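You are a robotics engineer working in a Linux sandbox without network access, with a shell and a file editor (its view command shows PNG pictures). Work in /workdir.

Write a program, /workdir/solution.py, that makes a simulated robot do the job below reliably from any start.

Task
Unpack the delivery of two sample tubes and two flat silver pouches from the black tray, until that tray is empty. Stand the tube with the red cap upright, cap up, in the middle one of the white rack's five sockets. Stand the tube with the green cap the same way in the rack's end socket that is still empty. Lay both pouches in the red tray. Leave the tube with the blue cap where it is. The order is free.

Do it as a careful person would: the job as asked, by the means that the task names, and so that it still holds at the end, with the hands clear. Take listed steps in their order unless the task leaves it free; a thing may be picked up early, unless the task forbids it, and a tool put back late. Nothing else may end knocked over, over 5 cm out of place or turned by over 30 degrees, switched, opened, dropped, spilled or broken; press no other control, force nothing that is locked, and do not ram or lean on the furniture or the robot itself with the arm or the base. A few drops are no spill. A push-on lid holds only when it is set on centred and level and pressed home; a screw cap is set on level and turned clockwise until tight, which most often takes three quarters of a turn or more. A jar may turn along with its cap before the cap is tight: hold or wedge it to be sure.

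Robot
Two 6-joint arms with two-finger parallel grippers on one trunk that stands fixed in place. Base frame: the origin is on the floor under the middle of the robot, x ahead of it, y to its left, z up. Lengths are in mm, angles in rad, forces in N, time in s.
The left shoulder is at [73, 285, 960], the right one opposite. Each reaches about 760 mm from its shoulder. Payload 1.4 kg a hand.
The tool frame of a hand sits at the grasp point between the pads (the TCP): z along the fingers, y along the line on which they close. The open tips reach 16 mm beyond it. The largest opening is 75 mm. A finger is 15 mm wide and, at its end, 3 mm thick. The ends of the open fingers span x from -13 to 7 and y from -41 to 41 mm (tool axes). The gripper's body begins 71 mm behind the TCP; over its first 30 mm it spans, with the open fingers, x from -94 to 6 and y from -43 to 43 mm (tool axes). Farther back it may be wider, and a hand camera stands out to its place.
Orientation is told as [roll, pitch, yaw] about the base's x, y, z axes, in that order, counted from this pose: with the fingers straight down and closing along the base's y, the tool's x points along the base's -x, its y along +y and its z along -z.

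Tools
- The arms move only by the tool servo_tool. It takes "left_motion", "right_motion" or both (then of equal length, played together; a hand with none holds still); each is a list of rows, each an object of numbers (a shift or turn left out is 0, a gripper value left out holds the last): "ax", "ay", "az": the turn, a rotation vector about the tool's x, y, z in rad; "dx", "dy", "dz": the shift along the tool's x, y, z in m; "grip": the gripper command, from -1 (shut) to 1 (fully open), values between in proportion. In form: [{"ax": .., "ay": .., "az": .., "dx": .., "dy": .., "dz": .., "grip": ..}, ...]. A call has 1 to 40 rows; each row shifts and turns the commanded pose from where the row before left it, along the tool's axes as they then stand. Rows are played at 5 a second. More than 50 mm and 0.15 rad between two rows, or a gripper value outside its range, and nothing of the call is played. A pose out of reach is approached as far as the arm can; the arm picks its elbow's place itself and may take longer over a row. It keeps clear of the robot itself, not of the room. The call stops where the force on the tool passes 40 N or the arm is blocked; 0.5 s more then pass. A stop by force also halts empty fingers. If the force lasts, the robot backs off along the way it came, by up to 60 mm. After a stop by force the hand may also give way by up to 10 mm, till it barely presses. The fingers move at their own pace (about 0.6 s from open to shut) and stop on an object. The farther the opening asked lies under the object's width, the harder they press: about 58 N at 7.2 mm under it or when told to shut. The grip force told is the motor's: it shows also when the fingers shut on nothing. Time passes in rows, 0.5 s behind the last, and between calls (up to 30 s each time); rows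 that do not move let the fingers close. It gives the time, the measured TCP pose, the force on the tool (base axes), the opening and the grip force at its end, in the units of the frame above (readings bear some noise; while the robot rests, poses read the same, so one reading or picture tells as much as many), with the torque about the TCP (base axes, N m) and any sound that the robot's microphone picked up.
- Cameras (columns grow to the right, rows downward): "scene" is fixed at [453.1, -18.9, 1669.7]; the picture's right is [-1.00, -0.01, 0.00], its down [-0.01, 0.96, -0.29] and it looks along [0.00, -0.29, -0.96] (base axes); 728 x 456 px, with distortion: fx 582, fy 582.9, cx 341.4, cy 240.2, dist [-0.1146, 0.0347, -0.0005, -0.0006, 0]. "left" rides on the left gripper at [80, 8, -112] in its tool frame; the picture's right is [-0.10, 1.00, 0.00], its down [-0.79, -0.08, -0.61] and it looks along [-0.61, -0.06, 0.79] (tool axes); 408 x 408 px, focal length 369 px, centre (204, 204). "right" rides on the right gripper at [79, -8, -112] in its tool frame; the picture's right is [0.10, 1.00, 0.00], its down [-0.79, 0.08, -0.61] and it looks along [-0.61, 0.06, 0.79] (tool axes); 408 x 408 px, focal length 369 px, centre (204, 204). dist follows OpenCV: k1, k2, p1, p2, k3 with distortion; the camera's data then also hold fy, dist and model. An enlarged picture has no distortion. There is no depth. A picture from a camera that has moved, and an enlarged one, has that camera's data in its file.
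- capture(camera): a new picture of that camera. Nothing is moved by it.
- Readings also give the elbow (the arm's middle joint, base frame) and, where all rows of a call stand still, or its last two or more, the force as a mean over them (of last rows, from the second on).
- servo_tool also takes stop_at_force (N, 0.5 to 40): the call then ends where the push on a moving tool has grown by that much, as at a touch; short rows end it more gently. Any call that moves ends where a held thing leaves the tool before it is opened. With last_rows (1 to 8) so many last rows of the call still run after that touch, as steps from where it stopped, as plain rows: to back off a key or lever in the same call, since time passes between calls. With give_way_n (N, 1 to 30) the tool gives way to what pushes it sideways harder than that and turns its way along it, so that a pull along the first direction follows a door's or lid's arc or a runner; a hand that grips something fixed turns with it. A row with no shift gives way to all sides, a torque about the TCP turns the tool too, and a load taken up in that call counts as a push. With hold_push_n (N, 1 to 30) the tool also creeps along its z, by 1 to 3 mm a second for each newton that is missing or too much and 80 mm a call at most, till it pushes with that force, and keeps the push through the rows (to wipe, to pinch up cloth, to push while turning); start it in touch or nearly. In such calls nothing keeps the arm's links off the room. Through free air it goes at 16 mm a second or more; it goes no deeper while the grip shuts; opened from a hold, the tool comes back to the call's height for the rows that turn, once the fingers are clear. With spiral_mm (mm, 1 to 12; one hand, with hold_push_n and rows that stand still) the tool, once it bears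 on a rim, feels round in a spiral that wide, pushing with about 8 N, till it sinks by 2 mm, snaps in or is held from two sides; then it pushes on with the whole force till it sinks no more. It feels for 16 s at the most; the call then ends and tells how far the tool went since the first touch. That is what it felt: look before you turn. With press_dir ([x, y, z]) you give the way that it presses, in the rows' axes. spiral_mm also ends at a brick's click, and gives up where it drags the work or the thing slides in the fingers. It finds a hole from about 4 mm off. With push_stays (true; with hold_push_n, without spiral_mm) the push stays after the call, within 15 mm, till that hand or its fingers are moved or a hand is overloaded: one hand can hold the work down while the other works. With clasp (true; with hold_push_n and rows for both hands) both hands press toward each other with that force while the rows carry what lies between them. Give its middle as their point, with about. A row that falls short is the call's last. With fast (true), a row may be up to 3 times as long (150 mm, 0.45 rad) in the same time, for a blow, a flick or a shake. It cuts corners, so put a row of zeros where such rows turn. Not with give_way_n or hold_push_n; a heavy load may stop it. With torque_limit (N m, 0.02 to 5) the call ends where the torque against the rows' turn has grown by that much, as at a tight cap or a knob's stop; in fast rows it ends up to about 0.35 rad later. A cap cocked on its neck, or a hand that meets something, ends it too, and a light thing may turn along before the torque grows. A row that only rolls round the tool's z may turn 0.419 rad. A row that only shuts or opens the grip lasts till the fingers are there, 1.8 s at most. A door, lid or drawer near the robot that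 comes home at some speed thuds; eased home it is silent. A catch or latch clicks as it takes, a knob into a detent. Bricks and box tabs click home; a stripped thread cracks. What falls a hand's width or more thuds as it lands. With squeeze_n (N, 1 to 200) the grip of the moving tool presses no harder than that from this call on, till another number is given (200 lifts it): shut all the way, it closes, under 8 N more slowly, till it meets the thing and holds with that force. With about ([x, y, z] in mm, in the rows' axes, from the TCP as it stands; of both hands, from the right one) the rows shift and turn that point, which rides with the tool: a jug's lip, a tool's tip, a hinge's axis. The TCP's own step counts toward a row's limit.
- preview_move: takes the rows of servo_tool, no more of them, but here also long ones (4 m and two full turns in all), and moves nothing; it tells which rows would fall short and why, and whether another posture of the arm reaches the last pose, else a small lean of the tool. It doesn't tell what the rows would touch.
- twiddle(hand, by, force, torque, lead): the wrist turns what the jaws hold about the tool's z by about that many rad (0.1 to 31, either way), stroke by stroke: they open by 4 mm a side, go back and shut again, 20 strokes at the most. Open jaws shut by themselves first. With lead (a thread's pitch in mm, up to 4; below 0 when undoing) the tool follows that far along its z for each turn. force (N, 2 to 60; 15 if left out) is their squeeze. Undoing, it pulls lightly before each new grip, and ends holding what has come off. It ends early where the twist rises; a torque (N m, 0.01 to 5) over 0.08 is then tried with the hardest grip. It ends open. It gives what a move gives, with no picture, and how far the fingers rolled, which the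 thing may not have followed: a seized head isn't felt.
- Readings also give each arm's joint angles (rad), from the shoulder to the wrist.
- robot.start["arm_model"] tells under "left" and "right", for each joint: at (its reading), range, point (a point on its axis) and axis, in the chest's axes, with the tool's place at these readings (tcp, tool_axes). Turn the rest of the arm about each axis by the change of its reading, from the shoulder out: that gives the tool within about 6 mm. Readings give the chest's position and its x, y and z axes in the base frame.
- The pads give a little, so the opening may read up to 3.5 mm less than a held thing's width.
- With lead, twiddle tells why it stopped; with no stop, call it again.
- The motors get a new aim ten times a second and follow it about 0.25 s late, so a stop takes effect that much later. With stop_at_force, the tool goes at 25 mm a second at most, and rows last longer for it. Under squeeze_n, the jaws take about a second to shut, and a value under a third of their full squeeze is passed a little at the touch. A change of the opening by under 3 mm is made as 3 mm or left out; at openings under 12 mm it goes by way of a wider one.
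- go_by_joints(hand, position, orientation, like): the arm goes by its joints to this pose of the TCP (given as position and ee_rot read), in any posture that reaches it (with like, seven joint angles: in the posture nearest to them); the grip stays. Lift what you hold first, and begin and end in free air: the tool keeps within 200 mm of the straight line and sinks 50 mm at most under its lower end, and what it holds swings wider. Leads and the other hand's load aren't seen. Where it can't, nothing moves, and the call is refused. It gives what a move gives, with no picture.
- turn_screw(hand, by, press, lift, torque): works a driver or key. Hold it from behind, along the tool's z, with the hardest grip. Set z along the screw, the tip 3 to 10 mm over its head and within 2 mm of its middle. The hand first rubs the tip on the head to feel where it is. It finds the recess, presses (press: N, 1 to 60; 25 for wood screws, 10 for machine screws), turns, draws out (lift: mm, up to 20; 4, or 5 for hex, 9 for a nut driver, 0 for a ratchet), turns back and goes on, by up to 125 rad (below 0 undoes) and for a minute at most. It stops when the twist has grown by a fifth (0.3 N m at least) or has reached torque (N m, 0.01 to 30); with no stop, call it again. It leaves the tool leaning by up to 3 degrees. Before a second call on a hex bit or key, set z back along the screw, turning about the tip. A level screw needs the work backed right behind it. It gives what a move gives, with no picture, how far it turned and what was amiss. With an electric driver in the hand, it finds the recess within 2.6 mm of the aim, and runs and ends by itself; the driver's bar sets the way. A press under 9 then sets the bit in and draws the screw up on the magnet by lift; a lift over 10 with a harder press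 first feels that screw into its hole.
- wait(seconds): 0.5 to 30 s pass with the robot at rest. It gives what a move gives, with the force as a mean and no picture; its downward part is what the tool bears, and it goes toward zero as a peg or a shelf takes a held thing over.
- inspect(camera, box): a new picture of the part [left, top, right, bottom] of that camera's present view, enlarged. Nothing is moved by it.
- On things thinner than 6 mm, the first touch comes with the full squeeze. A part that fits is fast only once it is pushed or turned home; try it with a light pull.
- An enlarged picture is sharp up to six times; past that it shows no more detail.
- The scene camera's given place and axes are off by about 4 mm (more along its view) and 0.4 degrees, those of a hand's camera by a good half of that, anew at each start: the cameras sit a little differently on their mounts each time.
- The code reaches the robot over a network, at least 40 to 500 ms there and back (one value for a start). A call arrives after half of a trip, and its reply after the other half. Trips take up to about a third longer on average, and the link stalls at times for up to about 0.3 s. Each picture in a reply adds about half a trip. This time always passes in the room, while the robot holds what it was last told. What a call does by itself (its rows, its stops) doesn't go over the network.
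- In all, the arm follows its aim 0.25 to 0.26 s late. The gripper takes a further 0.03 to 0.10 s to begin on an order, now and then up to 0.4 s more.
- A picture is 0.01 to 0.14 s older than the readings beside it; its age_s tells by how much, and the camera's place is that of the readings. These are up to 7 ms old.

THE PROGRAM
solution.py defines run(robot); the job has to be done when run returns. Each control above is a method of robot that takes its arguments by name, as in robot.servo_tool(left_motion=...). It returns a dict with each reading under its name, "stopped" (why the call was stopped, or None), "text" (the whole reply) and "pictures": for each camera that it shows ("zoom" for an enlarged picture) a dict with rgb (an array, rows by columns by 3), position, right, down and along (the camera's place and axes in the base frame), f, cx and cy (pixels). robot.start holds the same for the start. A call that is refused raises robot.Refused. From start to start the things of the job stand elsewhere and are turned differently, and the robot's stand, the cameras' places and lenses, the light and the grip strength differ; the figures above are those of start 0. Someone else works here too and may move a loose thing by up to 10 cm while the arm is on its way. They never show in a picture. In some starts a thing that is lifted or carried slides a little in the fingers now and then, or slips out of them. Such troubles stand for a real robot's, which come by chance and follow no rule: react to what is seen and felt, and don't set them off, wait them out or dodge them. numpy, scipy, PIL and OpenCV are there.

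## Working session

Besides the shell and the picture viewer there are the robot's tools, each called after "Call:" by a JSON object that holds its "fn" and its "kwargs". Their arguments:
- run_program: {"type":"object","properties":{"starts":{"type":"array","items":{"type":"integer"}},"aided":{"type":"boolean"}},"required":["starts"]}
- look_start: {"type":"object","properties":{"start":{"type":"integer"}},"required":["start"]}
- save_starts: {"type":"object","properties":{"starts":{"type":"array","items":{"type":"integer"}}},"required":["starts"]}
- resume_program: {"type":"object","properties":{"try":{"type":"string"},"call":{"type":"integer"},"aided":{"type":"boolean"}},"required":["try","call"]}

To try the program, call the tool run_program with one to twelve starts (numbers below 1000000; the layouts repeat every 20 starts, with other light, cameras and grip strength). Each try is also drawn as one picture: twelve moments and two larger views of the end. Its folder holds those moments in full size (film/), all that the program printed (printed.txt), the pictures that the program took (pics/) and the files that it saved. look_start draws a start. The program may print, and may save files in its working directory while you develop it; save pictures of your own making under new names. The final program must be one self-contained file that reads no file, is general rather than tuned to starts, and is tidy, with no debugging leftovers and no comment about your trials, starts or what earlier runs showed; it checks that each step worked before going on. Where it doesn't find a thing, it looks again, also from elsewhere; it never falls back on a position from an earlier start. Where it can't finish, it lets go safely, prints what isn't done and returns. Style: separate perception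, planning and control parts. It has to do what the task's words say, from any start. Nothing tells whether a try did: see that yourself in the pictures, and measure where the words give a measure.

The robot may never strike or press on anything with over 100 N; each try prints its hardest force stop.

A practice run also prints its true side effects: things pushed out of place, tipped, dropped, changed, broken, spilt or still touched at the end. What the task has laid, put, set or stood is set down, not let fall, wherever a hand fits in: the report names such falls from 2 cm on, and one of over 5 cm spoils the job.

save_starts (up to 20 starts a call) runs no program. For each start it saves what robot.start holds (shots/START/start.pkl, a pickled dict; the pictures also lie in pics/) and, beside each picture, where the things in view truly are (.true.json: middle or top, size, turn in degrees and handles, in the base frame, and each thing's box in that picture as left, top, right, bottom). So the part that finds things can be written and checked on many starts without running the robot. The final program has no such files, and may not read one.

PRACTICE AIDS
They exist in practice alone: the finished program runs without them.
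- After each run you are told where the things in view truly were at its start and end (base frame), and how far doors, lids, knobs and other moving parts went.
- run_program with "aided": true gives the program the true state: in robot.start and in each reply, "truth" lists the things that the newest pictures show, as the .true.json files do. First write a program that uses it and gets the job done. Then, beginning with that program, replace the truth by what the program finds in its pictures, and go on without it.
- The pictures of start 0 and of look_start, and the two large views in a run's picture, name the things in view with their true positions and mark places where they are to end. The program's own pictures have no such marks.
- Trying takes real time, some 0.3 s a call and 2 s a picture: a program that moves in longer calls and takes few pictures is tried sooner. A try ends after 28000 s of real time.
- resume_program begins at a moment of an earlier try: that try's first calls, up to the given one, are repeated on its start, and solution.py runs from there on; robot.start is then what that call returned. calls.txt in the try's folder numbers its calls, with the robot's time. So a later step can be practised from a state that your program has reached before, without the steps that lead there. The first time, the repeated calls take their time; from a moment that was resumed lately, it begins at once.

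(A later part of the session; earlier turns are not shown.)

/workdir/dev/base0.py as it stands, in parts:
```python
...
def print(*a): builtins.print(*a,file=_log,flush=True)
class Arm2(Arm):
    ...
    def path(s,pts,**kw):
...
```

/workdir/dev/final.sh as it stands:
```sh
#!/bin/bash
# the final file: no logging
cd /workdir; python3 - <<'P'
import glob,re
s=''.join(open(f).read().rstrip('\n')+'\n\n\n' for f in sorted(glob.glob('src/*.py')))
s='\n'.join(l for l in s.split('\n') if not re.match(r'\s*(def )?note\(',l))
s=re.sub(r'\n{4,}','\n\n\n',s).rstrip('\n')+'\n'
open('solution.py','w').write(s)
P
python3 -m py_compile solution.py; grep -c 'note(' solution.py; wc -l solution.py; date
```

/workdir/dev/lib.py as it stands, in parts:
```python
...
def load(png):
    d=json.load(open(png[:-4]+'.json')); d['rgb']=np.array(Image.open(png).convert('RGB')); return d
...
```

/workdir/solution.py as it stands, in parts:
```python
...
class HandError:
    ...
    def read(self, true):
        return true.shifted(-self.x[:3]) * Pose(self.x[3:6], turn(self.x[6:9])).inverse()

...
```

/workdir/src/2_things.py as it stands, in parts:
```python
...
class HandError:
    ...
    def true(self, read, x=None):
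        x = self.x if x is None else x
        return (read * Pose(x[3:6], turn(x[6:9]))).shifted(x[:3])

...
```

```bash
cd /workdir && python3 - <<'P'
import json
d=json.load(open('shots/5/pics/000_scene.true.json')) if __import__('os').path.exists('shots/5/pics/000_scene.true.json') else None
print(json.dumps(d)[:3500] if d else 'none')
P
ls shots | head -30; ls shots/5 shots/5/pics
```

```text
{"time_s": 0.0, "things": [{"name": "suspension tube", "centre": [550.0, -410.0, 786.0], "size": [22.0, 22.0, 85.0], "yaw": 0.0, "tilt": 0, "foot_top_z": [744.0, 829.0], "box": [408, 319, 428, 334]}, {"name": "tube rack third socket", "top": [490.0, -300.0, 745.0], "size": [28.0, 28.0], "yaw": 0.0}, {"name": "suspension tube", "centre": [430.0, -410.0, 786.0], "size": [22.0, 22.0, 85.0], "yaw": 0.0, "tilt": 0, "foot_top_z": [744.0, 829.0], "box": [340, 311, 354, 326]}, {"name": "tube rack fifth socket", "top": [570.0, -300.0, 745.0], "size": [28.0, 28.0], "yaw": 0.0}, {"name": "sample pouch", "centre": [425.0, -550.0, 750.0], "corners": [[475.0, -481.0, 753.0], [376.0, -481.0, 754.0], [375.0, -619.0, 754.0], [474.0, -619.0, 753.0]], "top_z": 756.0, "box": [300, 360, 369, 445]}, {"name": "tested tray", "centre": [487.0, -155.0, 755.0], "size": [180.0, 140.0, 30.0], "yaw": -163.0, "tilt": 0, "foot_top_z": [740.0, 770.0], "box": [340, 144, 448, 232]}, {"name": "sample pouch", "centre": [555.0, -550.0, 750.0], "corners": [[597.0, -476.0, 753.0], [499.0, -487.0, 754.0], [513.0, -624.0, 754.0], [611.0, -614.0, 753.0]], "top_z": 756.0, "box": [379, 369, 441, 452]}, {"name": "particle sizer drain key", "centre": [352.0, 105.0, 925.0], "handles": [[348.0, 105.0, 925.0]], "moves": "slides", "axis": [1.0, 0.0, 0.0], "now": -0.0, "shut_open": [0.0, 3.0], "box": [332, -3, 335, 14]}, {"name":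 "particle sizer power switch", "centre": [435.0, 60.0, 820.0], "handles": [[435.0, 54.0, 807.0]], "moves": "turns", "axis": [-1.0, 0.0, 0.0], "pivot": [435.0, 60.0, 820.0], "now": 7.0, "shut_open": [-7.0, 7.0], "box": [372, 59, 384, 74]}, {"name": "suspension tube", "centre": [410.0, -300.0, 787.0], "size": [22.0, 22.0, 85.0], "yaw": 0.0, "tilt": 0, "foot_top_z": [745.0, 830.0], "box": [336, 244, 350, 264]}, {"name": "accessory tray", "centre": [490.0, -500.0, 754.0], "size": [280.0, 300.0, 28.0], "yaw": 0.0, "tilt": 0, "foot_top_z": [740.0, 768.0], "box": [283, 283, 463, 476]}, {"name": "tube rack", "centre": [490.0, -300.0, 760.0], "size": [214.0, 60.0, 40.0], "yaw": 0.0, "tilt": 0, "foot_top_z": [740.0, 780.0], "box": [327, 243, 448, 288]}, {"name": "waste hose", "centre": [355.0, 66.0, 641.0], "corners": [[340.0, 289.0, 423.0], [266.0, 33.0, 586.0], [276.0, -45.0, 710.0], [564.0, 45.0, 785.0]], "top_z": 785.0, "box": [288, 78, 446, 143]}, {"name": "supply hose", "centre": [332.0, 175.0, 609.0], "corners": [[351.0, 485.0, 423.0], [350.0, 485.0, 404.0], [283.0, -4.0, 736.0], [476.0, 45.0, 785.0]], "top_z": 785.0, "box": [293, 74, 404, 119]}]}
0
1
10
12
13
14
15
16
17
18
19
2
3
4
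5
6
7
8
9
shots/5:
pics
start.pkl

shots/5/pics:
000_left.json
000_left.png
000_left.true.json
000_right.json
000_right.png
000_right.true.json
000_scene.json
000_scene.png
000_scene.true.json
```

```bash
cd /workdir && cat dev/debug.py; for f in dev/p[4-9].py; do echo "== $f"; head -30 $f; done 2>/dev/null | cut -c1-170 | head -190; tail -5 runs/025_start45/calls.txt
```

```text
# ---- development logging (not part of the final file) ----
import pickle, time, traceback
np.set_printoptions(precision=1, suppress=True, linewidth=250)
_log = open('log.txt', 'w')
_state = {'clock': 0, 'n': 0}
def _fmt(v):
    if isinstance(v, Pose): return f'<{v.p} yaw{v.yaw/DEG:.1f} z{np.round(v.axis*57.3,1)}>'
    if isinstance(v, dict): return '{' + ', '.join(f'{k}:{_fmt(x)}' for k, x in v.items()) + '}'
    if isinstance(v, (list, tuple)): return '(' + ', '.join(_fmt(x) for x in v) + ')'
    if isinstance(v, (float, np.floating)): return f'{v:.2f}'
    if isinstance(v, np.ndarray) and v.size and np.abs(v).max() <= 1: return str(np.round(v, 2).tolist())
    return str(v)
def note(*items, **named):
    _log.write(f"[{_state['clock']:.0f}s #{_state['n']}] " + ' '.join([_fmt(i) for i in items] + [f'{k}={_fmt(v)}' for k, v in named.items()]) + '\n'); _log.flush()
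_calls = []
_known = []
def _changes(truth):
    for t in truth:
        if 'centre' not in t or not any(k in t['name'] for k in ('suspension', 'pouch', 'tray', 'rack')) or 'socket' in t['name']: continue
        key = np.r_[t['centre'], t.get('tilt', 0) or 0]
        if not any(n == t['name'] and np.abs(key - k).max() < 2.5 for n, k in _known):
            _known.append((t['name'], key))
            if _state['n'] > 3: note('      TRUE', t['name'], t['centre'], 'size', t.get('size'), 'yaw', t.get('yaw'), 'tilt', t.get('tilt'), t.get('foot_top_z'))
class _Spy:
    def __init__(self, robot): self._r = robot; self.start = robot.start; self.Refused = robot.Refused; self.truth = robot.start.get('truth'); _calls.append(('start', {}, robot.start))
    def __getattr__(self, name):
        f = getattr(self._r, name)
        def call(**kw):
            r = f(**kw); _state['n'] += 1; _state['clock'] = r.get('clock', _state['clock'])
            _calls.append((name, kw, r))
            if r.get('truth'):
                self.truth = r['truth']
                if name == 'capture': _changes(r['truth'])
            return r
        return call
_play = Arm.play
def _logged_play(self, aims, openings=None, **options):
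    stop = _play(self, aims, openings, **options)
    t, p = self.target, self.pose
    note('   mv', self.side[0], len(aims), 'aim', t.p, 'off', p.p - t.p, 'tilt', lean(-p.axis) / DEG, 'F', np.array(self._value('wrist_force')), 'w', self.opening, 'g', self._value('grasp_force'), stop or '',
         *[l[:90] for l in self.reply['text'].split('\n') if 'sound' in l or 'heard' in l])
    return stop
Arm.play = _logged_play
_run = run
def run(robot):
    try:
        _run(_Spy(robot))
    except Exception:
        note(traceback.format_exc()); raise
    finally:
        pickle.dump(_calls, open('calls.pkl', 'wb'))
== dev/p4.py
P = {}
def tubes(job):
    for colour, number in job.SOCKETS.items():
        job.insert_tube(colour, job.take_tube(colour, job.lookout.socket(number)))
def snap(job, tag):
    r = job.robot.capture(camera='right')
    cv2.imwrite(f'x_{_state["n"]:03d}_{tag}.png', np.asarray(r['pictures']['right']['rgb'])[:, :, ::-1])
def orient(closing, theta, pitch, sign):
    """closing: bearing from outer finger to inner; theta: lean toward closing; sign: tool y = sign*closing; pitch: lean away from camera."""
    heading = closing - sign * np.pi / 2
    return turn(level(closing + np.pi / 2) * -theta) @ hand_pose(np.zeros(3), heading, pitch).R
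def tip_pose(point, R, w, sign):
    """outer finger's inner tip edge at point (xy), lowest corner at point z"""
    tip = np.array([-3, -sign * w / 2, 16.])
    corners = np.array([[x, -sign * (w / 2 + t), 16.] for x in (-8, 2) for t in (0, 3)])
    p = point - R @ tip
    p[2] = point[2] - (corners @ R.T)[:, 2].min()
    return Pose(p, R)
def pick(job, closing, theta, point, w):
    best = None
    for sign in (1, -1):
        for pitch in sorted(np.arange(-46, 47, 2), key=abs):
            R = orient(closing, theta, pitch * DEG, sign); h = tip_pose(point, R, w, sign)
            if job.planner.reaches(h, h.shifted(UP * 70)):
                q = job.arm.reach.solve(job.arm.error.read(h))
                cost = abs(pitch) + 10 * abs(q[5])
                if best is None or cost < best[0]: best = (cost, R, sign, pitch)
                break
    return best
def touch(job, pose_at):
== dev/p5.py
P = {}
def tubes(job):
    for colour, number in job.SOCKETS.items():
        job.insert_tube(colour, job.take_tube(colour, job.lookout.socket(number)))
def snap(job, tag):
    r = job.robot.capture(camera='right')
    cv2.imwrite(f'x_{_state["n"]:03d}_{tag}.png', np.asarray(r['pictures']['right']['rgb'])[:, :, ::-1])
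def orient(closing, theta, pitch, sign):
    """closing: bearing from outer finger to inner; theta: lean toward closing; sign: tool y = sign*closing; pitch: lean away from camera."""
    heading = closing - sign * np.pi / 2
    return turn(level(closing + np.pi / 2) * -theta) @ hand_pose(np.zeros(3), heading, pitch).R
def tip_pose(point, R, w, sign):
    """outer finger's inner tip edge at point (xy), lowest corner at point z"""
    tip = np.array([-3, -sign * w / 2, 16.])
    corners = np.array([[x, -sign * (w / 2 + t), 16.] for x in (-8, 2) for t in (0, 3)])
    p = point - R @ tip
    p[2] = point[2] - (corners @ R.T)[:, 2].min()
    return Pose(p, R)
def pick(job, closing, theta, point, w):
    best = None
    for sign in (1, -1):
        for pitch in sorted(np.arange(-46, 47, 2), key=abs):
            R = orient(closing, theta, pitch * DEG, sign); h = tip_pose(point, R, w, sign)
            if job.planner.reaches(h, h.shifted(UP * 70)):
                q = job.arm.reach.solve(job.arm.error.read(h))
                cost = abs(pitch) + 10 * abs(q[5])
                if best is None or cost < best[0]: best = (cost, R, sign, pitch)
                break
    return best
def touch(job, pose_at):
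== dev/p6.py
def run(robot):
    st = which(robot)
    job = Job(robot); arm, lk = job.arm, job.lookout
    if job.idle.pose.p[1] < 150: job.idle.move(folded_hand(job.idle.reach, -65 * DEG, 240, 90))
    job.look_round(); job.find_hand()
    sk = job.tasks[2]
    force = (6, 12, 24)[st % 3]
    paces = ((8, 8, 22, 22, 36, 36), (22, 22, 8, 8, 36, 36))[(st // 3) % 2]
    sk.CARRY_FORCE = force
    for k in range(2):
        lk.pouches = [p for p in lk.pouches if p.flat and not sk.tries(p)]
        if not lk.pouches: break
        ws = []
        try:
            sk.take(); ws.append(('lift', arm.opening))
            sk.rise(160, pace=14); ws.append(('rise', arm.opening)); sk.check_hold()
            arm.reply = robot.wait(seconds=6); ws.append(('wait', arm.opening)); sk.check_hold()
            home = arm.target
            hand = job.planner.laying(job.room(), 1, sk.held); above = job.planner.raised(hand, hand.p[2] + 160)
            for i, pace in enumerate(paces):
                sk.travel((above, home)[i % 2], pouch_spheres(sk.held), pace=pace); ws.append((pace, arm.opening)); sk.check_hold()
        except Trouble as t:
            pass
        note('RESULT', st, k, 'F', force, ' '.join(f'{a}:{w:.0f}' for a, w in ws))
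        job.let_go(sk)
        if k == 0: job.look_round()
== dev/p7.py
def true_tube(robot, near):
    robot.capture(camera='scene')
    ts = [t for t in robot.truth if t['name'] == 'suspension tube']
    return min(ts, key=lambda t: apart(t['centre'], near))
def snap(job, tag):
    r = job.robot.capture(camera='right')
    note(tag, [{k: v for k, v in t.items() if k not in ('box', 'name', 'size')} for t in r.get('truth', []) if t['name'] == 'suspension tube' and apart(t['centre'], job.a
def run(robot):
    st = which(robot)
    job = Job(robot); arm, lk = job.arm, job.lookout; job.robot = robot
    if job.idle.pose.p[1] < 150: job.idle.move(folded_hand(job.idle.reach, -65 * DEG, 240, 90))
    job.look_round(); job.find_hand()
    sk = job.tasks[0]
    sk.take(); sk.lift()
    foot = (arm.pose * sk.held).p; heading = arm.reach.outward(foot)
    hand = arm.target
    turned = Pose(hand.p + UP * 10, turn(level(heading - np.pi / 2) * 45 * DEG) @ hand.R)
    sk.go(turned, pace=12); snap(job, 'tilted')
    for force in (4, 3, 2, 1.5, 1):
        arm.grip(0, rows=6, squeeze_n=force); snap(job, f'F{force}')
    arm.grip(0, rows=4, squeeze_n=25); snap(job, 'tight')
    arm.grip(50); sk.held = None
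    job.rise(130); job.look_round(); note(robot.truth)
== dev/p8.py
def pz(job, tag):
    r = job.robot.capture(camera='right')
    note('RES', tag, [tuple(int(v) for v in t['centre']) for t in r.get('truth', []) if t['name'] == 'sample pouch' and apart(t['centre'], job.lookout.fixtures['red tray'
def run(robot):
    st = which(robot); variant = st % 4
    job = Job(robot); arm, lk = job.arm, job.lookout; job.robot = robot
    if job.idle.pose.p[1] < 150: job.idle.move(folded_hand(job.idle.reach, -65 * DEG, 240, 90))
    job.look_round(); job.find_hand()
    sk = job.tasks[2]
    comes = job.planner.laying
    def laying(room, side, held): return comes(room, side * 0.55, held)
    job.planner.laying = laying
    if variant == 3:
        pinch = job.planner.pinch
        job.planner.pinch = lambda room, p: (pinch(room, p)[0], 52.0)
    def set_down(hand, opening):
        sk.go(hand.shifted(UP * 40), pace=12)
        if sk.holding() and variant != 0:
            sk.go(hand.shifted(UP * 25), pace=10)
            sk.go(arm.led(hand.shifted(UP * 10)), pace=5)
        elif sk.holding():
            sk.go(arm.led(hand.shifted(UP * 26)), pace=8)
        note("laid", arm.pose.p - hand.p)
        arm.grip(opening, rows=10)
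        sk.held = None
        sk.go(hand.shifted(UP * 45), pace=8)
        sk.rise(85, pace=15)
        arm.grip(0)
        pz(job, f'v{variant} before')
        sk.go(hand.shifted(UP * 30), pace=10, opening=0 if variant != 2 else 14)
== dev/p9.py
def run(robot):
    st = which(robot); rng = np.random.default_rng(st)
    job = Job(robot); arm, lk = job.arm, job.lookout; job.robot = robot
    if job.idle.pose.p[1] < 150: job.idle.move(folded_hand(job.idle.reach, -65 * DEG, 240, 90))
    job.look_round(); job.find_hand()
    for sk in job.tasks[:2]:
        try:
            if sk.colour not in lk.tubes: continue
            sk.take()
            socket = lk.socket(SOCKETS[sk.colour]); mouth = socket + UP * SOCKET_DEPTH
            heading = job.planner.upright_heading(sk.room(), lambda foot, h: hand_for_upright(sk.held, foot, h), socket, 55, at_a_stretch=True)
            sk.lift()
            aside = level(heading + np.sign(wrap(bearing(arm.pose.p - mouth) - heading)) * 145 * DEG) * 45
            a, b, c = arm.target, hand_for_upright(sk.held, mouth + UP * 22, heading).shifted(aside), hand_for_upright(sk.held, mouth + UP * 30, heading)
            s = rng.uniform(0.1, 1.25); note('DROP', sk.colour, s)
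            poses = [a.toward(b, u) for u in np.linspace(0, 1, 9)[1:]] + [b.toward(c, u) for u in (.33, .66, 1)]
            k = int(s * 8)
            arm.play([arm.error.read(p) for p in poses], [0 if i < k else 34 for i in range(len(poses))])
            sk.held = None
        except Trouble as t:
            note('TROUBLE', t)
        arm.grip(50); job.rise(140); job.look_round()
    ts = [t for t in robot.truth if t['name'] == 'suspension tube']
    note('TUBES', ts)
    for t in ts:
        p = np.array(t['centre'], float)
        if apart(p, lk.socket(-2)) < 10 or p[2] < 735: continue
        for dh in (0, rng.choice([-45, 45])):
            h = arm.reach.outward(p) + dh * DEG
            pose = job.planner.raised(hand_pose(p - level(h) * 15, h, 8 * DEG), lk.bench + 135)
117 257.4 s servo_tool
118 262.0 s servo_tool
119 264.0 s servo_tool
120 269.9 s servo_tool
121 270.0 s capture
```

```bash
cd /workdir && cat src/2z_lookout.py; sed -n 175,300p src/2_things.py
```

```text
class Lookout:
    """Takes the pictures and keeps the places of the things."""

    def __init__(self, robot, arm):
        self.robot, self.arm = robot, arm
        self.mount = arm.reading.inverse() * View(robot.start["pictures"][arm.side]).pose
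        x, y, z = arm.reach.shoulder
        self.region = (x + 200, y - 600), (x + 820, y + 450)
        self.heights = z + np.arange(-300, -40, 30)
        self.bench = self.free_end = None
        self.fixtures, self.tubes, self.sightings, self.pouches = {}, {}, {}, []
        self.no_caps = []
        self.first_view = self.first_covered = None
        self.loads = [np.zeros((0, 3))]

    def socket(self, number):
        """The middle of a socket's floor, counted from the middle one toward the free end."""
        rack = self.fixtures["rack"]
        side = np.sign(rack.R[:, 0] @ self.free_end)
        return rack.outer([side * number * RACK.PITCH, 0, RACK.FLOOR])

    def depth_in(self, name, point):
        """How far inside a fixture's outline a point lies (below 0 outside)."""
        if name not in self.fixtures:
            return -np.inf
        return inset(*self.fixtures[name].inner(point).T[:2], *FIXTURES[name].half)

    def covered(self, view, *names):
        """Mask of these fixtures in a picture."""
        mask = np.zeros(view.usable.shape, bool)
        for name in names:
            if name in self.fixtures:
                mask |= view.silhouette(self.fixtures[name].outer(FIXTURES[name].hull), 3)
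        return mask

    def covered_by_rack(self, view):
        """Mask of the rack and the tubes in a picture."""
        mask = self.covered(view, "rack")
        for tube in self.tubes.values():
            mask |= view.silhouette(tube.outer(TUBE.hull), 3)
        return mask

    def scene(self):
        return View(self.robot.capture(camera="scene")["pictures"]["scene"])

    def find_fixtures(self, view, names):
        for name in names:
            pose = find_fixture(view, FIXTURES[name], self.bench, self.region)
            if pose:
                self.fixtures[name] = pose

    def red_tray_moved(self):
        """Whether the scene camera shows a new patch of red beside the red tray's place."""
        view, tray = self.scene(), self.fixtures["red tray"]
        known = cv2.dilate(self.first_view.coloured("red").astype(np.uint8), np.ones((5, 5))) > 0
        new = view.coloured("red") & ~(known | self.covered(view, "red tray") | self.covered_by_rack(view))
        plan = Plan(view, self.bench + RED_TRAY.height, around(tray.p, RED_TRAY.radius + 100), 2.5)
        note("new red", (plan.redraw(new)[plan.seen] > 0.5).sum() * plan.step ** 2)
        return (plan.redraw(new)[plan.seen] > 0.5).sum() * plan.step ** 2 > 600

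    def caps(self, view, colour, height):
        """Where, this high over the bench, a picture may show a cap near the black tray or the rack."""
        hidden = self.covered(view, "red tray") if colour == "red" else None
        return [cap for cap in cap_blobs(view, colour, self.bench + height, hidden)
                if max(self.depth_in("black tray", cap), self.depth_in("rack", cap)) > -150
                and sum(apart(cap, place) < 3 for place in self.no_caps) < 2][:3]

    def find_tubes(self, view, colours):
        """Keep what may be these tubes' caps, and the poses of the tubes that seem to stand."""
        for colour in colours:
            caps = self.caps(view, colour, Tray.FLOOR + CAP_MIDDLE)
            if caps:
                self.sightings[colour] = view, caps
            for cap in caps:
                tube, share = fit_cap(view, colour, Pose(on_floor(cap, self.bench, self.fixtures)))
                note("   cap", colour, tube=tube.p, share=share)
                if share > 0.6:
                    self.tubes[colour] = tube
                    break
        if self.free_end is None and "blue" in self.tubes and self.depth_in("rack", self.tubes["blue"].p) > 0:
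            self.free_end = unit(self.fixtures["rack"].p - self.tubes["blue"].p)

    def strays(self, without):
        """Where the caps of the other tubes showed that don't seem to stand."""
        return [view.on_level(view.project(caps[0]), self.bench + CAP_RADIUS)
                for colour, (view, caps) in self.sightings.items()
                if colour != without and colour not in self.tubes]

    def refind_tube(self, view, colour):
        """A known tube's pose renewed from a close view; None if it isn't there."""
        known = self.tubes[colour]
        cap = cap_of(known)
        for place in self.caps(view, colour, cap[2] - self.bench):
            tube, share = fit_cap(view, colour, known.shifted(place - cap), rise=5)
            note("   cap", colour, tube=tube.p, share=share)
            if share > 0.6 and np.linalg.norm(tube.p - known.p) < 16:
                return tube
        return None

    def locate_tube(self, views, colour):
        """A tube's pose, standing or not, from views taken from different places; or None."""
        cap = locate_cap(views, [self.caps(view, colour, TUBE_LENGTH / 2) for view in views])
        if cap is None:
            return None
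        tube = fit_resting_tube(views, colour, cap, self.bench, self.fixtures)
        if lean(tube.axis) > MOST_LEAN:
            return tube
        tube, floor = tube_under(cap_of(tube), UP), on_floor(cap_of(tube), self.bench, self.fixtures)
        return Pose(floor) if abs(tube.p[2] - floor[2]) < 8 else tube

    @property
    def arrivals(self):
        """How often the foil in the red tray has grown by a pouch."""
        return len(self.loads) - 1

    def find_foil(self, view):
        """Find the pouches. Off the trays, only what wasn't there at first may be one."""
        arm = view.silhouette(self.arm.outline())
        if self.first_view is None:
            self.first_view, self.first_covered = view, self.covered(view, *FIXTURES) | arm
        corners = [pose.outer(FIXTURES[name].hull) for name, pose in self.fixtures.items()]
        nearby = view.silhouette(np.vstack(corners), 35)
        view.compare(self.first_view)
        new = (view.changed > 0) & nearby & ~self.first_covered & ~arm
        allowed = (new | self.covered(view, "black tray", "red tray")) & ~self.covered_by_rack(view)
        evidence = np.where(allowed, foil(view, self.fixtures), -1)
        if "red tray" in self.fixtures:
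            tray = self.fixtures["red tray"]
            spots = tray_load(view, evidence, tray)
            if pouch_share(spots) < pouch_share(self.loads[-1]) + 0.08:
                self.loads.pop()
            self.loads.append(tray.inner(spots))
            evidence[view.silhouette(spots, 3) | self.covered(view, "red tray")] = -1
        pouches = find_pouches(view, evidence, self.bench + POUCH_THICKNESS, self.region)
        self.pouches = [p for p in pouches if self.depth_in("black tray", p.pose.p) > -20]
        strays = [p for p in pouches if p not in self.pouches]
        self.pouches += strays[:max(POUCH_COUNT - self.arrivals - len(self.pouches), 0)]

    def overhang(self):
        """The pouch that hangs out over the red tray's rim, if there is one."""
        load = self.loads[-1]
        outside = load[inset(load[:, 0], load[:, 1], *RED_TRAY.half) < 0]
        if pouch_share(outside) < 0.1 or "red tray" not in self.fixtures:
            return None
        spots = load[np.linalg.norm(load - outside.mean(0), axis=1) < 95]
        return Pouch.over(self.fixtures["red tray"].outer(spots))

    def newcomer(self):
        """The pouch that came into the red tray last, as far as it shows."""
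        spots = spots_apart(self.loads[-1], self.loads[-2])
        return Pouch.over(self.fixtures["red tray"].outer(spots)) if pouch_share(spots) > 0.05 else None

    def recall(self, pouch):
        """Count a pouch in the red tray as no longer there."""
        self.loads[-2:] = [spots_apart(self.loads[-1], self.fixtures["red tray"].inner(pouch.spots))]

    def survey(self):
        """Find everything anew in a picture of the scene camera."""
        view = self.scene()
        first = self.bench is None
        self.fixtures, self.tubes, self.sightings, self.pouches = {}, {}, {}, []
        if first:
            self.bench = find_bench(view, self.region, self.heights)
            if self.bench is None:
                return
        self.find_fixtures(view, FIXTURES)
        if first and self.fixtures:
            self.bench, self.fixtures = refine_bench(view, self.fixtures)
        self.find_tubes(view, CAPS)
        if self.fixtures:
            self.find_foil(view)
        note("survey", bench=self.bench, fixtures=self.fixtures)
        note("      ", tubes={c: t.p for c, t in self.tubes.items()}, pouches=[(p.pose, pouch_share(p.spots)) for p in self.pouches], foil=[pouch_share(l) for l in self.loads], out=pouch_share(self.loads[-1][inset(*self.loads[-1].T[:2], *RED_TRAY.half) < 0]))

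    def fill_in(self, view):
        """Add what a hand picture shows of the things that are missing."""
        self.find_fixtures(view, [name for name in FIXTURES if name not in self.fixtures])
        self.find_tubes(view, [colour for colour in CAPS if colour not in self.tubes])
        if not self.pouches and self.arrivals < POUCH_COUNT:
            allowed = self.covered(view, "black tray") & ~self.covered_by_rack(view)
            self.pouches = find_pouches(view, np.where(allowed, foil(view, self.fixtures), -1),
                                        self.bench + POUCH_THICKNESS, self.region)

    def glance(self, load=None):
        """A hand picture, with its camera's pose corrected by the fixtures that it shows.

        load holds points, in the tool's frame, round what the hand carries. Gives the view,
        the hand's true pose and how well each fixture fits.
        """
        view = View(self.robot.capture(camera=self.arm.side)["pictures"][self.arm.side])
        mask_own_fingers(view, self.arm.opening)
        read = view.pose * self.mount.inverse()
        view.pose = self.arm.error.true(read) * self.mount
        clear = np.ones(view.usable.shape, bool)
        for tube in self.tubes.values():
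            clear &= ~view.silhouette(tube.outer(TUBE.hull), 4)
        if load is not None:
            clear &= ~view.silhouette(self.arm.error.true(read).outer(load), 4)
        free = {n: clear if n == "rack" else clear & ~self.covered(view, "rack") for n in self.fixtures}
        seen = self.arm.error.update(view, read, self.mount, self.fixtures, free) if self.fixtures else {}
        view.pose = self.arm.error.true(read) * self.mount
        note("glance", good=self.arm.error.seen_at is read, x=self.arm.error.x[:6], r=self.arm.error.x[6:] / DEG, seen={n: (round(s[1], 2), int(s[2])) for n, s in seen.items()})
        return view, self.arm.error.true(read), seen


    """Evidence, from -1 to 1, that a pixel shows foil or label: lighter than its ground, and grey."""
    red, green, blue = cv2.split(view.log)
    bright = max(np.percentile(green[view.usable > 0], 90), np.log(150))
    least = np.full_like(green, bright - 1.0)
    grey = 20 * np.minimum(blue - red + 0.14, blue - green + 0.11)
    for name, pose in fixtures.items():
        shape = FIXTURES[name]
        if shape is RACK:
            continue
        inside = view.silhouette(pose.outer(shape.rings[0] - 3 * shape.normals)) & (view.usable > 0)
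        if inside.any():
            ground = np.percentile(green[inside], 55) if shape is BLACK_TRAY else bright - 2.0
            least[inside] = min(ground + 0.5, bright - 0.7)
            grey[inside] = 6 * (0.33 - np.abs(red - green)[inside])
    evidence = np.clip(np.minimum(4 * (green - least), grey), -1, 1)
    evidence[(blue - red > 0.5) & (blue - green > 0.45)] = 1
    return evidence


def foil_plan(view, evidence, z, region):
    """A plan of the region, and the evidence for foil on it without specks and gaps."""
    plan = Plan(view, z, region, 2.5)
    evidence = np.where(plan.seen, plan.redraw(evidence), -1).astype(np.float32)
    evidence = cv2.morphologyEx(evidence, cv2.MORPH_CLOSE, np.ones((5, 5), np.uint8))
    return plan, cv2.morphologyEx(evidence, cv2.MORPH_OPEN, np.ones((5, 5), np.uint8))


def pouch_share(spots):
    """The share of a flat pouch's area that so many spots of a foil plan make up."""
    return len(spots) * 2.5 ** 2 / POUCH_AREA


def spots_apart(spots, others):
    """The spots that aren't among the others."""
    return spots[KDTree(others).query(spots)[0] > 2]


@dataclass(eq=False)
class Pouch:
    """Its pose has x along its length; spots are the points where its foil shows."""
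    pose: Pose
    spots: np.ndarray

    @property
    def flat(self):
        return pouch_share(self.spots) > 0.85

    def spots_near(self, point, radius):
        return self.spots[np.linalg.norm(self.spots[:, :2] - point[:2], axis=1) < radius]

    @staticmethod
    def over(spots):
        length = np.linalg.eigh(np.cov(spots[:, :2].T))[1][:, 1]
        return Pouch(Pose.flat(*spots.mean(0), bearing(length)), spots)


def pouch_pattern(x, y):
    depth = inset(x, y, *POUCH_HALF)
    return (depth > 0), (depth < -1) & (depth > -12)


def find_pouches(view, evidence, z, region):
    """The pouches, flat or folded, that lie on level z, likeliest first."""
    plan, evidence = foil_plan(view, evidence, z, region)
    pouches = []
    while len(pouches) < POUCH_COUNT and pouch_share(plan.points[evidence > 0]) > 0.15:
        _, pose = plan.best_match(evidence, pouch_pattern, 100, np.arange(-90, 90, 3) * DEG)
        local = pose.inner(plan.points)
        near = inset(local[..., 0], local[..., 1], *POUCH_HALF) > -5
        pouch = Pouch(pose, plan.points[near & (evidence > 0)])
        if pouch_share(pouch.spots) < 0.15:
            break
        pouches.append(pouch if pouch.flat else Pouch.over(pouch.spots))
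        evidence[near] = -0.3
    return pouches


def tray_load(view, evidence, tray):
    """Spots of the foil in the red tray and of what reaches out from it."""
    plan, evidence = foil_plan(view, evidence, tray.p[2] + 22, around(tray.p, 220))
    local = tray.inner(plan.points)
    _, patches = cv2.connectedComponents((evidence > 0).astype(np.uint8))
    inside = inset(local[..., 0], local[..., 1], *RED_TRAY.half) > 8
    return plan.points[np.isin(patches, patches[inside & (evidence > 0)])]


def mask_own_fingers(view, opening):
    """Strike the gripper out of a hand camera's picture."""
    w, scale = opening, view.usable.shape[1] / 408
    parts = [[(218 - 1.32 * w, 138 - 0.09 * w), (216 - 1.38 * w, 320), (80 - 2.2 * w, 320),
              (100 - 2.0 * w, 268 - 0.2 * w), (168 - 1.41 * w, 200 - 0.3 * w),
              (203 - 1.32 * w, 135 - 0.09 * w)],
             [(204 + 1.3 * w, 138 + 0.1 * w), (198 + 1.25 * w, 190), (196 + 1.3 * w, 380),
              (340 + 2.0 * w, 380), (322 + 1.5 * w, 285), (250 + 1.4 * w, 198 + 0.05 * w),
              (219 + 1.32 * w, 137 + 0.12 * w)],
             [(0, 305), (330 - 1.5 * w, 318), (335 - 1.5 * w, 358), (408, 365), (408, 408), (0, 408)]]
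    for part in parts:
        cv2.fillPoly(view.usable, [(np.array(part) * scale).astype(np.int32)], 0)


class HandError:
    """How the hand's true pose differs from its reading.

    x holds a shift in the base frame, and a shift and a turn in the tool's frame.
    """

    def __init__(self):
        self.x = np.zeros(9)
        self.covariance = spread(6, 6, 8, 4, 4, 4, *[3 * DEG] * 3)
        self.seen_at, self.confirmed = None, False

    def true(self, read, x=None):
        x = self.x if x is None else x
        return (read * Pose(x[3:6], turn(x[6:9]))).shifted(x[:3])

    def read(self, true):
        return true.shifted(-self.x[:3]) * Pose(self.x[3:6], turn(self.x[6:9])).inverse()

    def loosened(self, read):
        """The covariance after the arm has gone on to this pose."""
        if self.seen_at is None:
            return self.covariance
        way = min(np.linalg.norm(read.p - self.seen_at.p), 300)
        angle = min(read.angle_to(self.seen_at), 1.5)
        shift, rotation = 0.4 + 0.008 * way + 2 * angle, (0.1 + 0.001 * way + 1.3 * angle) * DEG
        return self.covariance + spread(*[shift] * 3, 0.1, 0.1, 0.1, *[rotation] * 3)
```

```bash
cd /workdir && sed -n 28,60p dev/p8.py; grep -H " RES " runs/*/log.txt | sed 's/runs\///; s/log.txt//' | cut -c1-150 | head -70
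```

```text
        arm.grip(0)
        pz(job, f'v{variant} before')
        sk.go(hand.shifted(UP * 30), pace=10, opening=0 if variant != 2 else 14)
        sk.go(arm.led(hand.shifted(UP * 4)), pace=4)
        note('patted', arm.pose.p - hand.p, arm.pose.p - arm.target.p)
        if variant != 2: arm.grip(opening, rows=10)
        sk.go(hand.shifted(UP * 45), pace=8)
        sk.rise(85, pace=15)
        arm.grip(FULL_OPENING, rows=2); arm.grip(0)
        pz(job, f'v{variant} after')
        arm.grip(FULL_OPENING, rows=2)
    sk.set_down = set_down
    for k in range(2):
        if not lk.pouches: break
        try:
            job.carry_out(sk)
        except Trouble as t:
            note('TROUBLE', t); job.let_go(sk)
        job.look_round()
020_start0/:[63s #28] RES v0 before ((488, -150, 769))
020_start0/:[82s #36] RES v0 after ((455, -156, 762))
020_start0/:[155s #61] RES v0 before ((455, -157, 762), (502, -161, 769))
020_start0/:[174s #69] RES v0 after ((460, -164, 760), (518, -150, 766))
020_start1/:[71s #28] RES v1 before ((554, -161, 763))
020_start1/:[91s #36] RES v1 after ((550, -190, 764))
020_start1/:[152s #62] RES v1 before ((550, -190, 764), (562, -129, 765))
020_start1/:[172s #70] RES v1 after ((548, -189, 764), (550, -119, 767))
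020_start10/:[66s #27] RES v2 before ((541, -207, 763))
020_start10/:[82s #34] RES v2 after ((533, -215, 758))
020_start10/:[154s #62] RES v2 before ((532, -217, 755), (550, -173, 771))
020_start10/:[170s #69] RES v2 after ((531, -218, 755), (549, -175, 768))
020_start15/:[70s #28] RES v3 before ((482, -108, 762))
020_start15/:[88s #36] RES v3 after ((500, -110, 763))
020_start15/:[147s #63] RES v3 before ((510, -112, 765), (464, -102, 764))
020_start15/:[165s #71] RES v3 after ((519, -112, 769), (479, -103, 761))
020_start2/:[73s #27] RES v2 before ()
020_start2/:[90s #34] RES v2 after ()
020_start2/:[148s #63] RES v2 before ((502, -146, 771))
020_start2/:[165s #70] RES v2 after ((498, -148, 771))
020_start3/:[70s #29] RES v3 before ((480, -163, 761))
020_start3/:[89s #37] RES v3 after ((472, -187, 767))
020_start3/:[162s #63] RES v3 before ((473, -184, 765), (489, -134, 765))
020_start3/:[184s #71] RES v3 after ((476, -186, 766), (490, -137, 763))
020_start4/:[85s #27] RES v0 before ((536, -166, 763))
020_start4/:[107s #35] RES v0 after ((518, -168, 757))
020_start4/:[183s #62] RES v0 before ((516, -167, 757), (566, -158, 766))
020_start4/:[204s #70] RES v0 after ((516, -170, 756), (586, -149, 762))
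020_start5/:[53s #25] RES v1 before ()
020_start5/:[73s #33] RES v1 after ()
020_start5/:[138s #62] RES v1 before ((483, -171, 767))
020_start5/:[155s #70] RES v1 after ((460, -171, 768))
020_start6/:[62s #27] RES v2 before ((439, -222, 766))
020_start6/:[78s #34] RES v2 after ((436, -223, 766))
020_start6/:[137s #60] RES v2 before ((437, -223, 766), (456, -169, 768))
020_start6/:[152s #67] RES v2 after ((437, -223, 766), (455, -170, 764))
020_start7/:[68s #29] RES v3 before ((492, -111, 763))
020_start7/:[86s #37] RES v3 after ((492, -86, 759))
020_start7/:[132s #56] RES v3 before ((492, -86, 759))
020_start7/:[152s #64] RES v3 after ((492, -86, 759))
020_start8/:[68s #28] RES v0 before ((482, -157, 765))
020_start8/:[87s #36] RES v0 after ((487, -179, 762))
020_start8/:[145s #61] RES v0 before ((486, -179, 762), (484, -134, 771))
020_start8/:[163s #69] RES v0 after ((487, -187, 763), (491, -144, 766))
020_start9/:[90s #29] RES v1 before ((468, -107, 757))
020_start9/:[107s #37] RES v1 after ((450, -106, 755))
020_start9/:[225s #77] RES v1 before ((450, -106, 755))
020_start9/:[242s #85] RES v1 after ((450, -106, 755))
```

```bash
cd /workdir && cp -r src /tmp/src_025 && dev/final.sh && awk 'length>110 {print FILENAME": "FNR": "length": "$0}' solution.py; grep -n -i -E "debug|_sab|trial|pickle|open\(|start [0-9]|runs?/|truth|TODO|XXX" solution.py; python3 - <<'P'
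import ast,re,collections
src=open('/workdir/solution.py').read(); t=ast.parse(src)
names=collections.Counter(re.findall(r'[A-Za-z_][A-Za-z_0-9]*',src))
defs=set()
for n in ast.walk(t):
    if isinstance(n,(ast.FunctionDef,ast.ClassDef)): defs.add(n.name)
    if isinstance(n,ast.Name) and isinstance(n.ctx,ast.Store): defs.add(n.id)
    if isinstance(n,ast.Attribute) and isinstance(n.ctx,ast.Store): defs.add(n.attr)
    if isinstance(n,ast.arg): defs.add(n.arg)
print('once:',[d for d in defs if names[d]<2])
# unused locals / args
for f in ast.walk(t):
    if isinstance(f,ast.FunctionDef):
        st={n.id for n in ast.walk(f) if isinstance(n,ast.Name) and isinstance(n.ctx,ast.Store)}|{a.arg for a in f.args.args}
        ld={n.id for n in ast.walk(f) if isinstance(n,ast.Name) and isinstance(n.ctx,ast.Load)}
        u=st-ld-{'_','self'}
        if u: print(f.name,f.lineno,u)
P
```

```text
0
2113 solution.py
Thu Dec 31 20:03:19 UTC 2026
solution.py: 1681: 111:         return self.colour in lookout.sightings and "rack" in lookout.fixtures and lookout.free_end is not None
once: ['__mul__']
```

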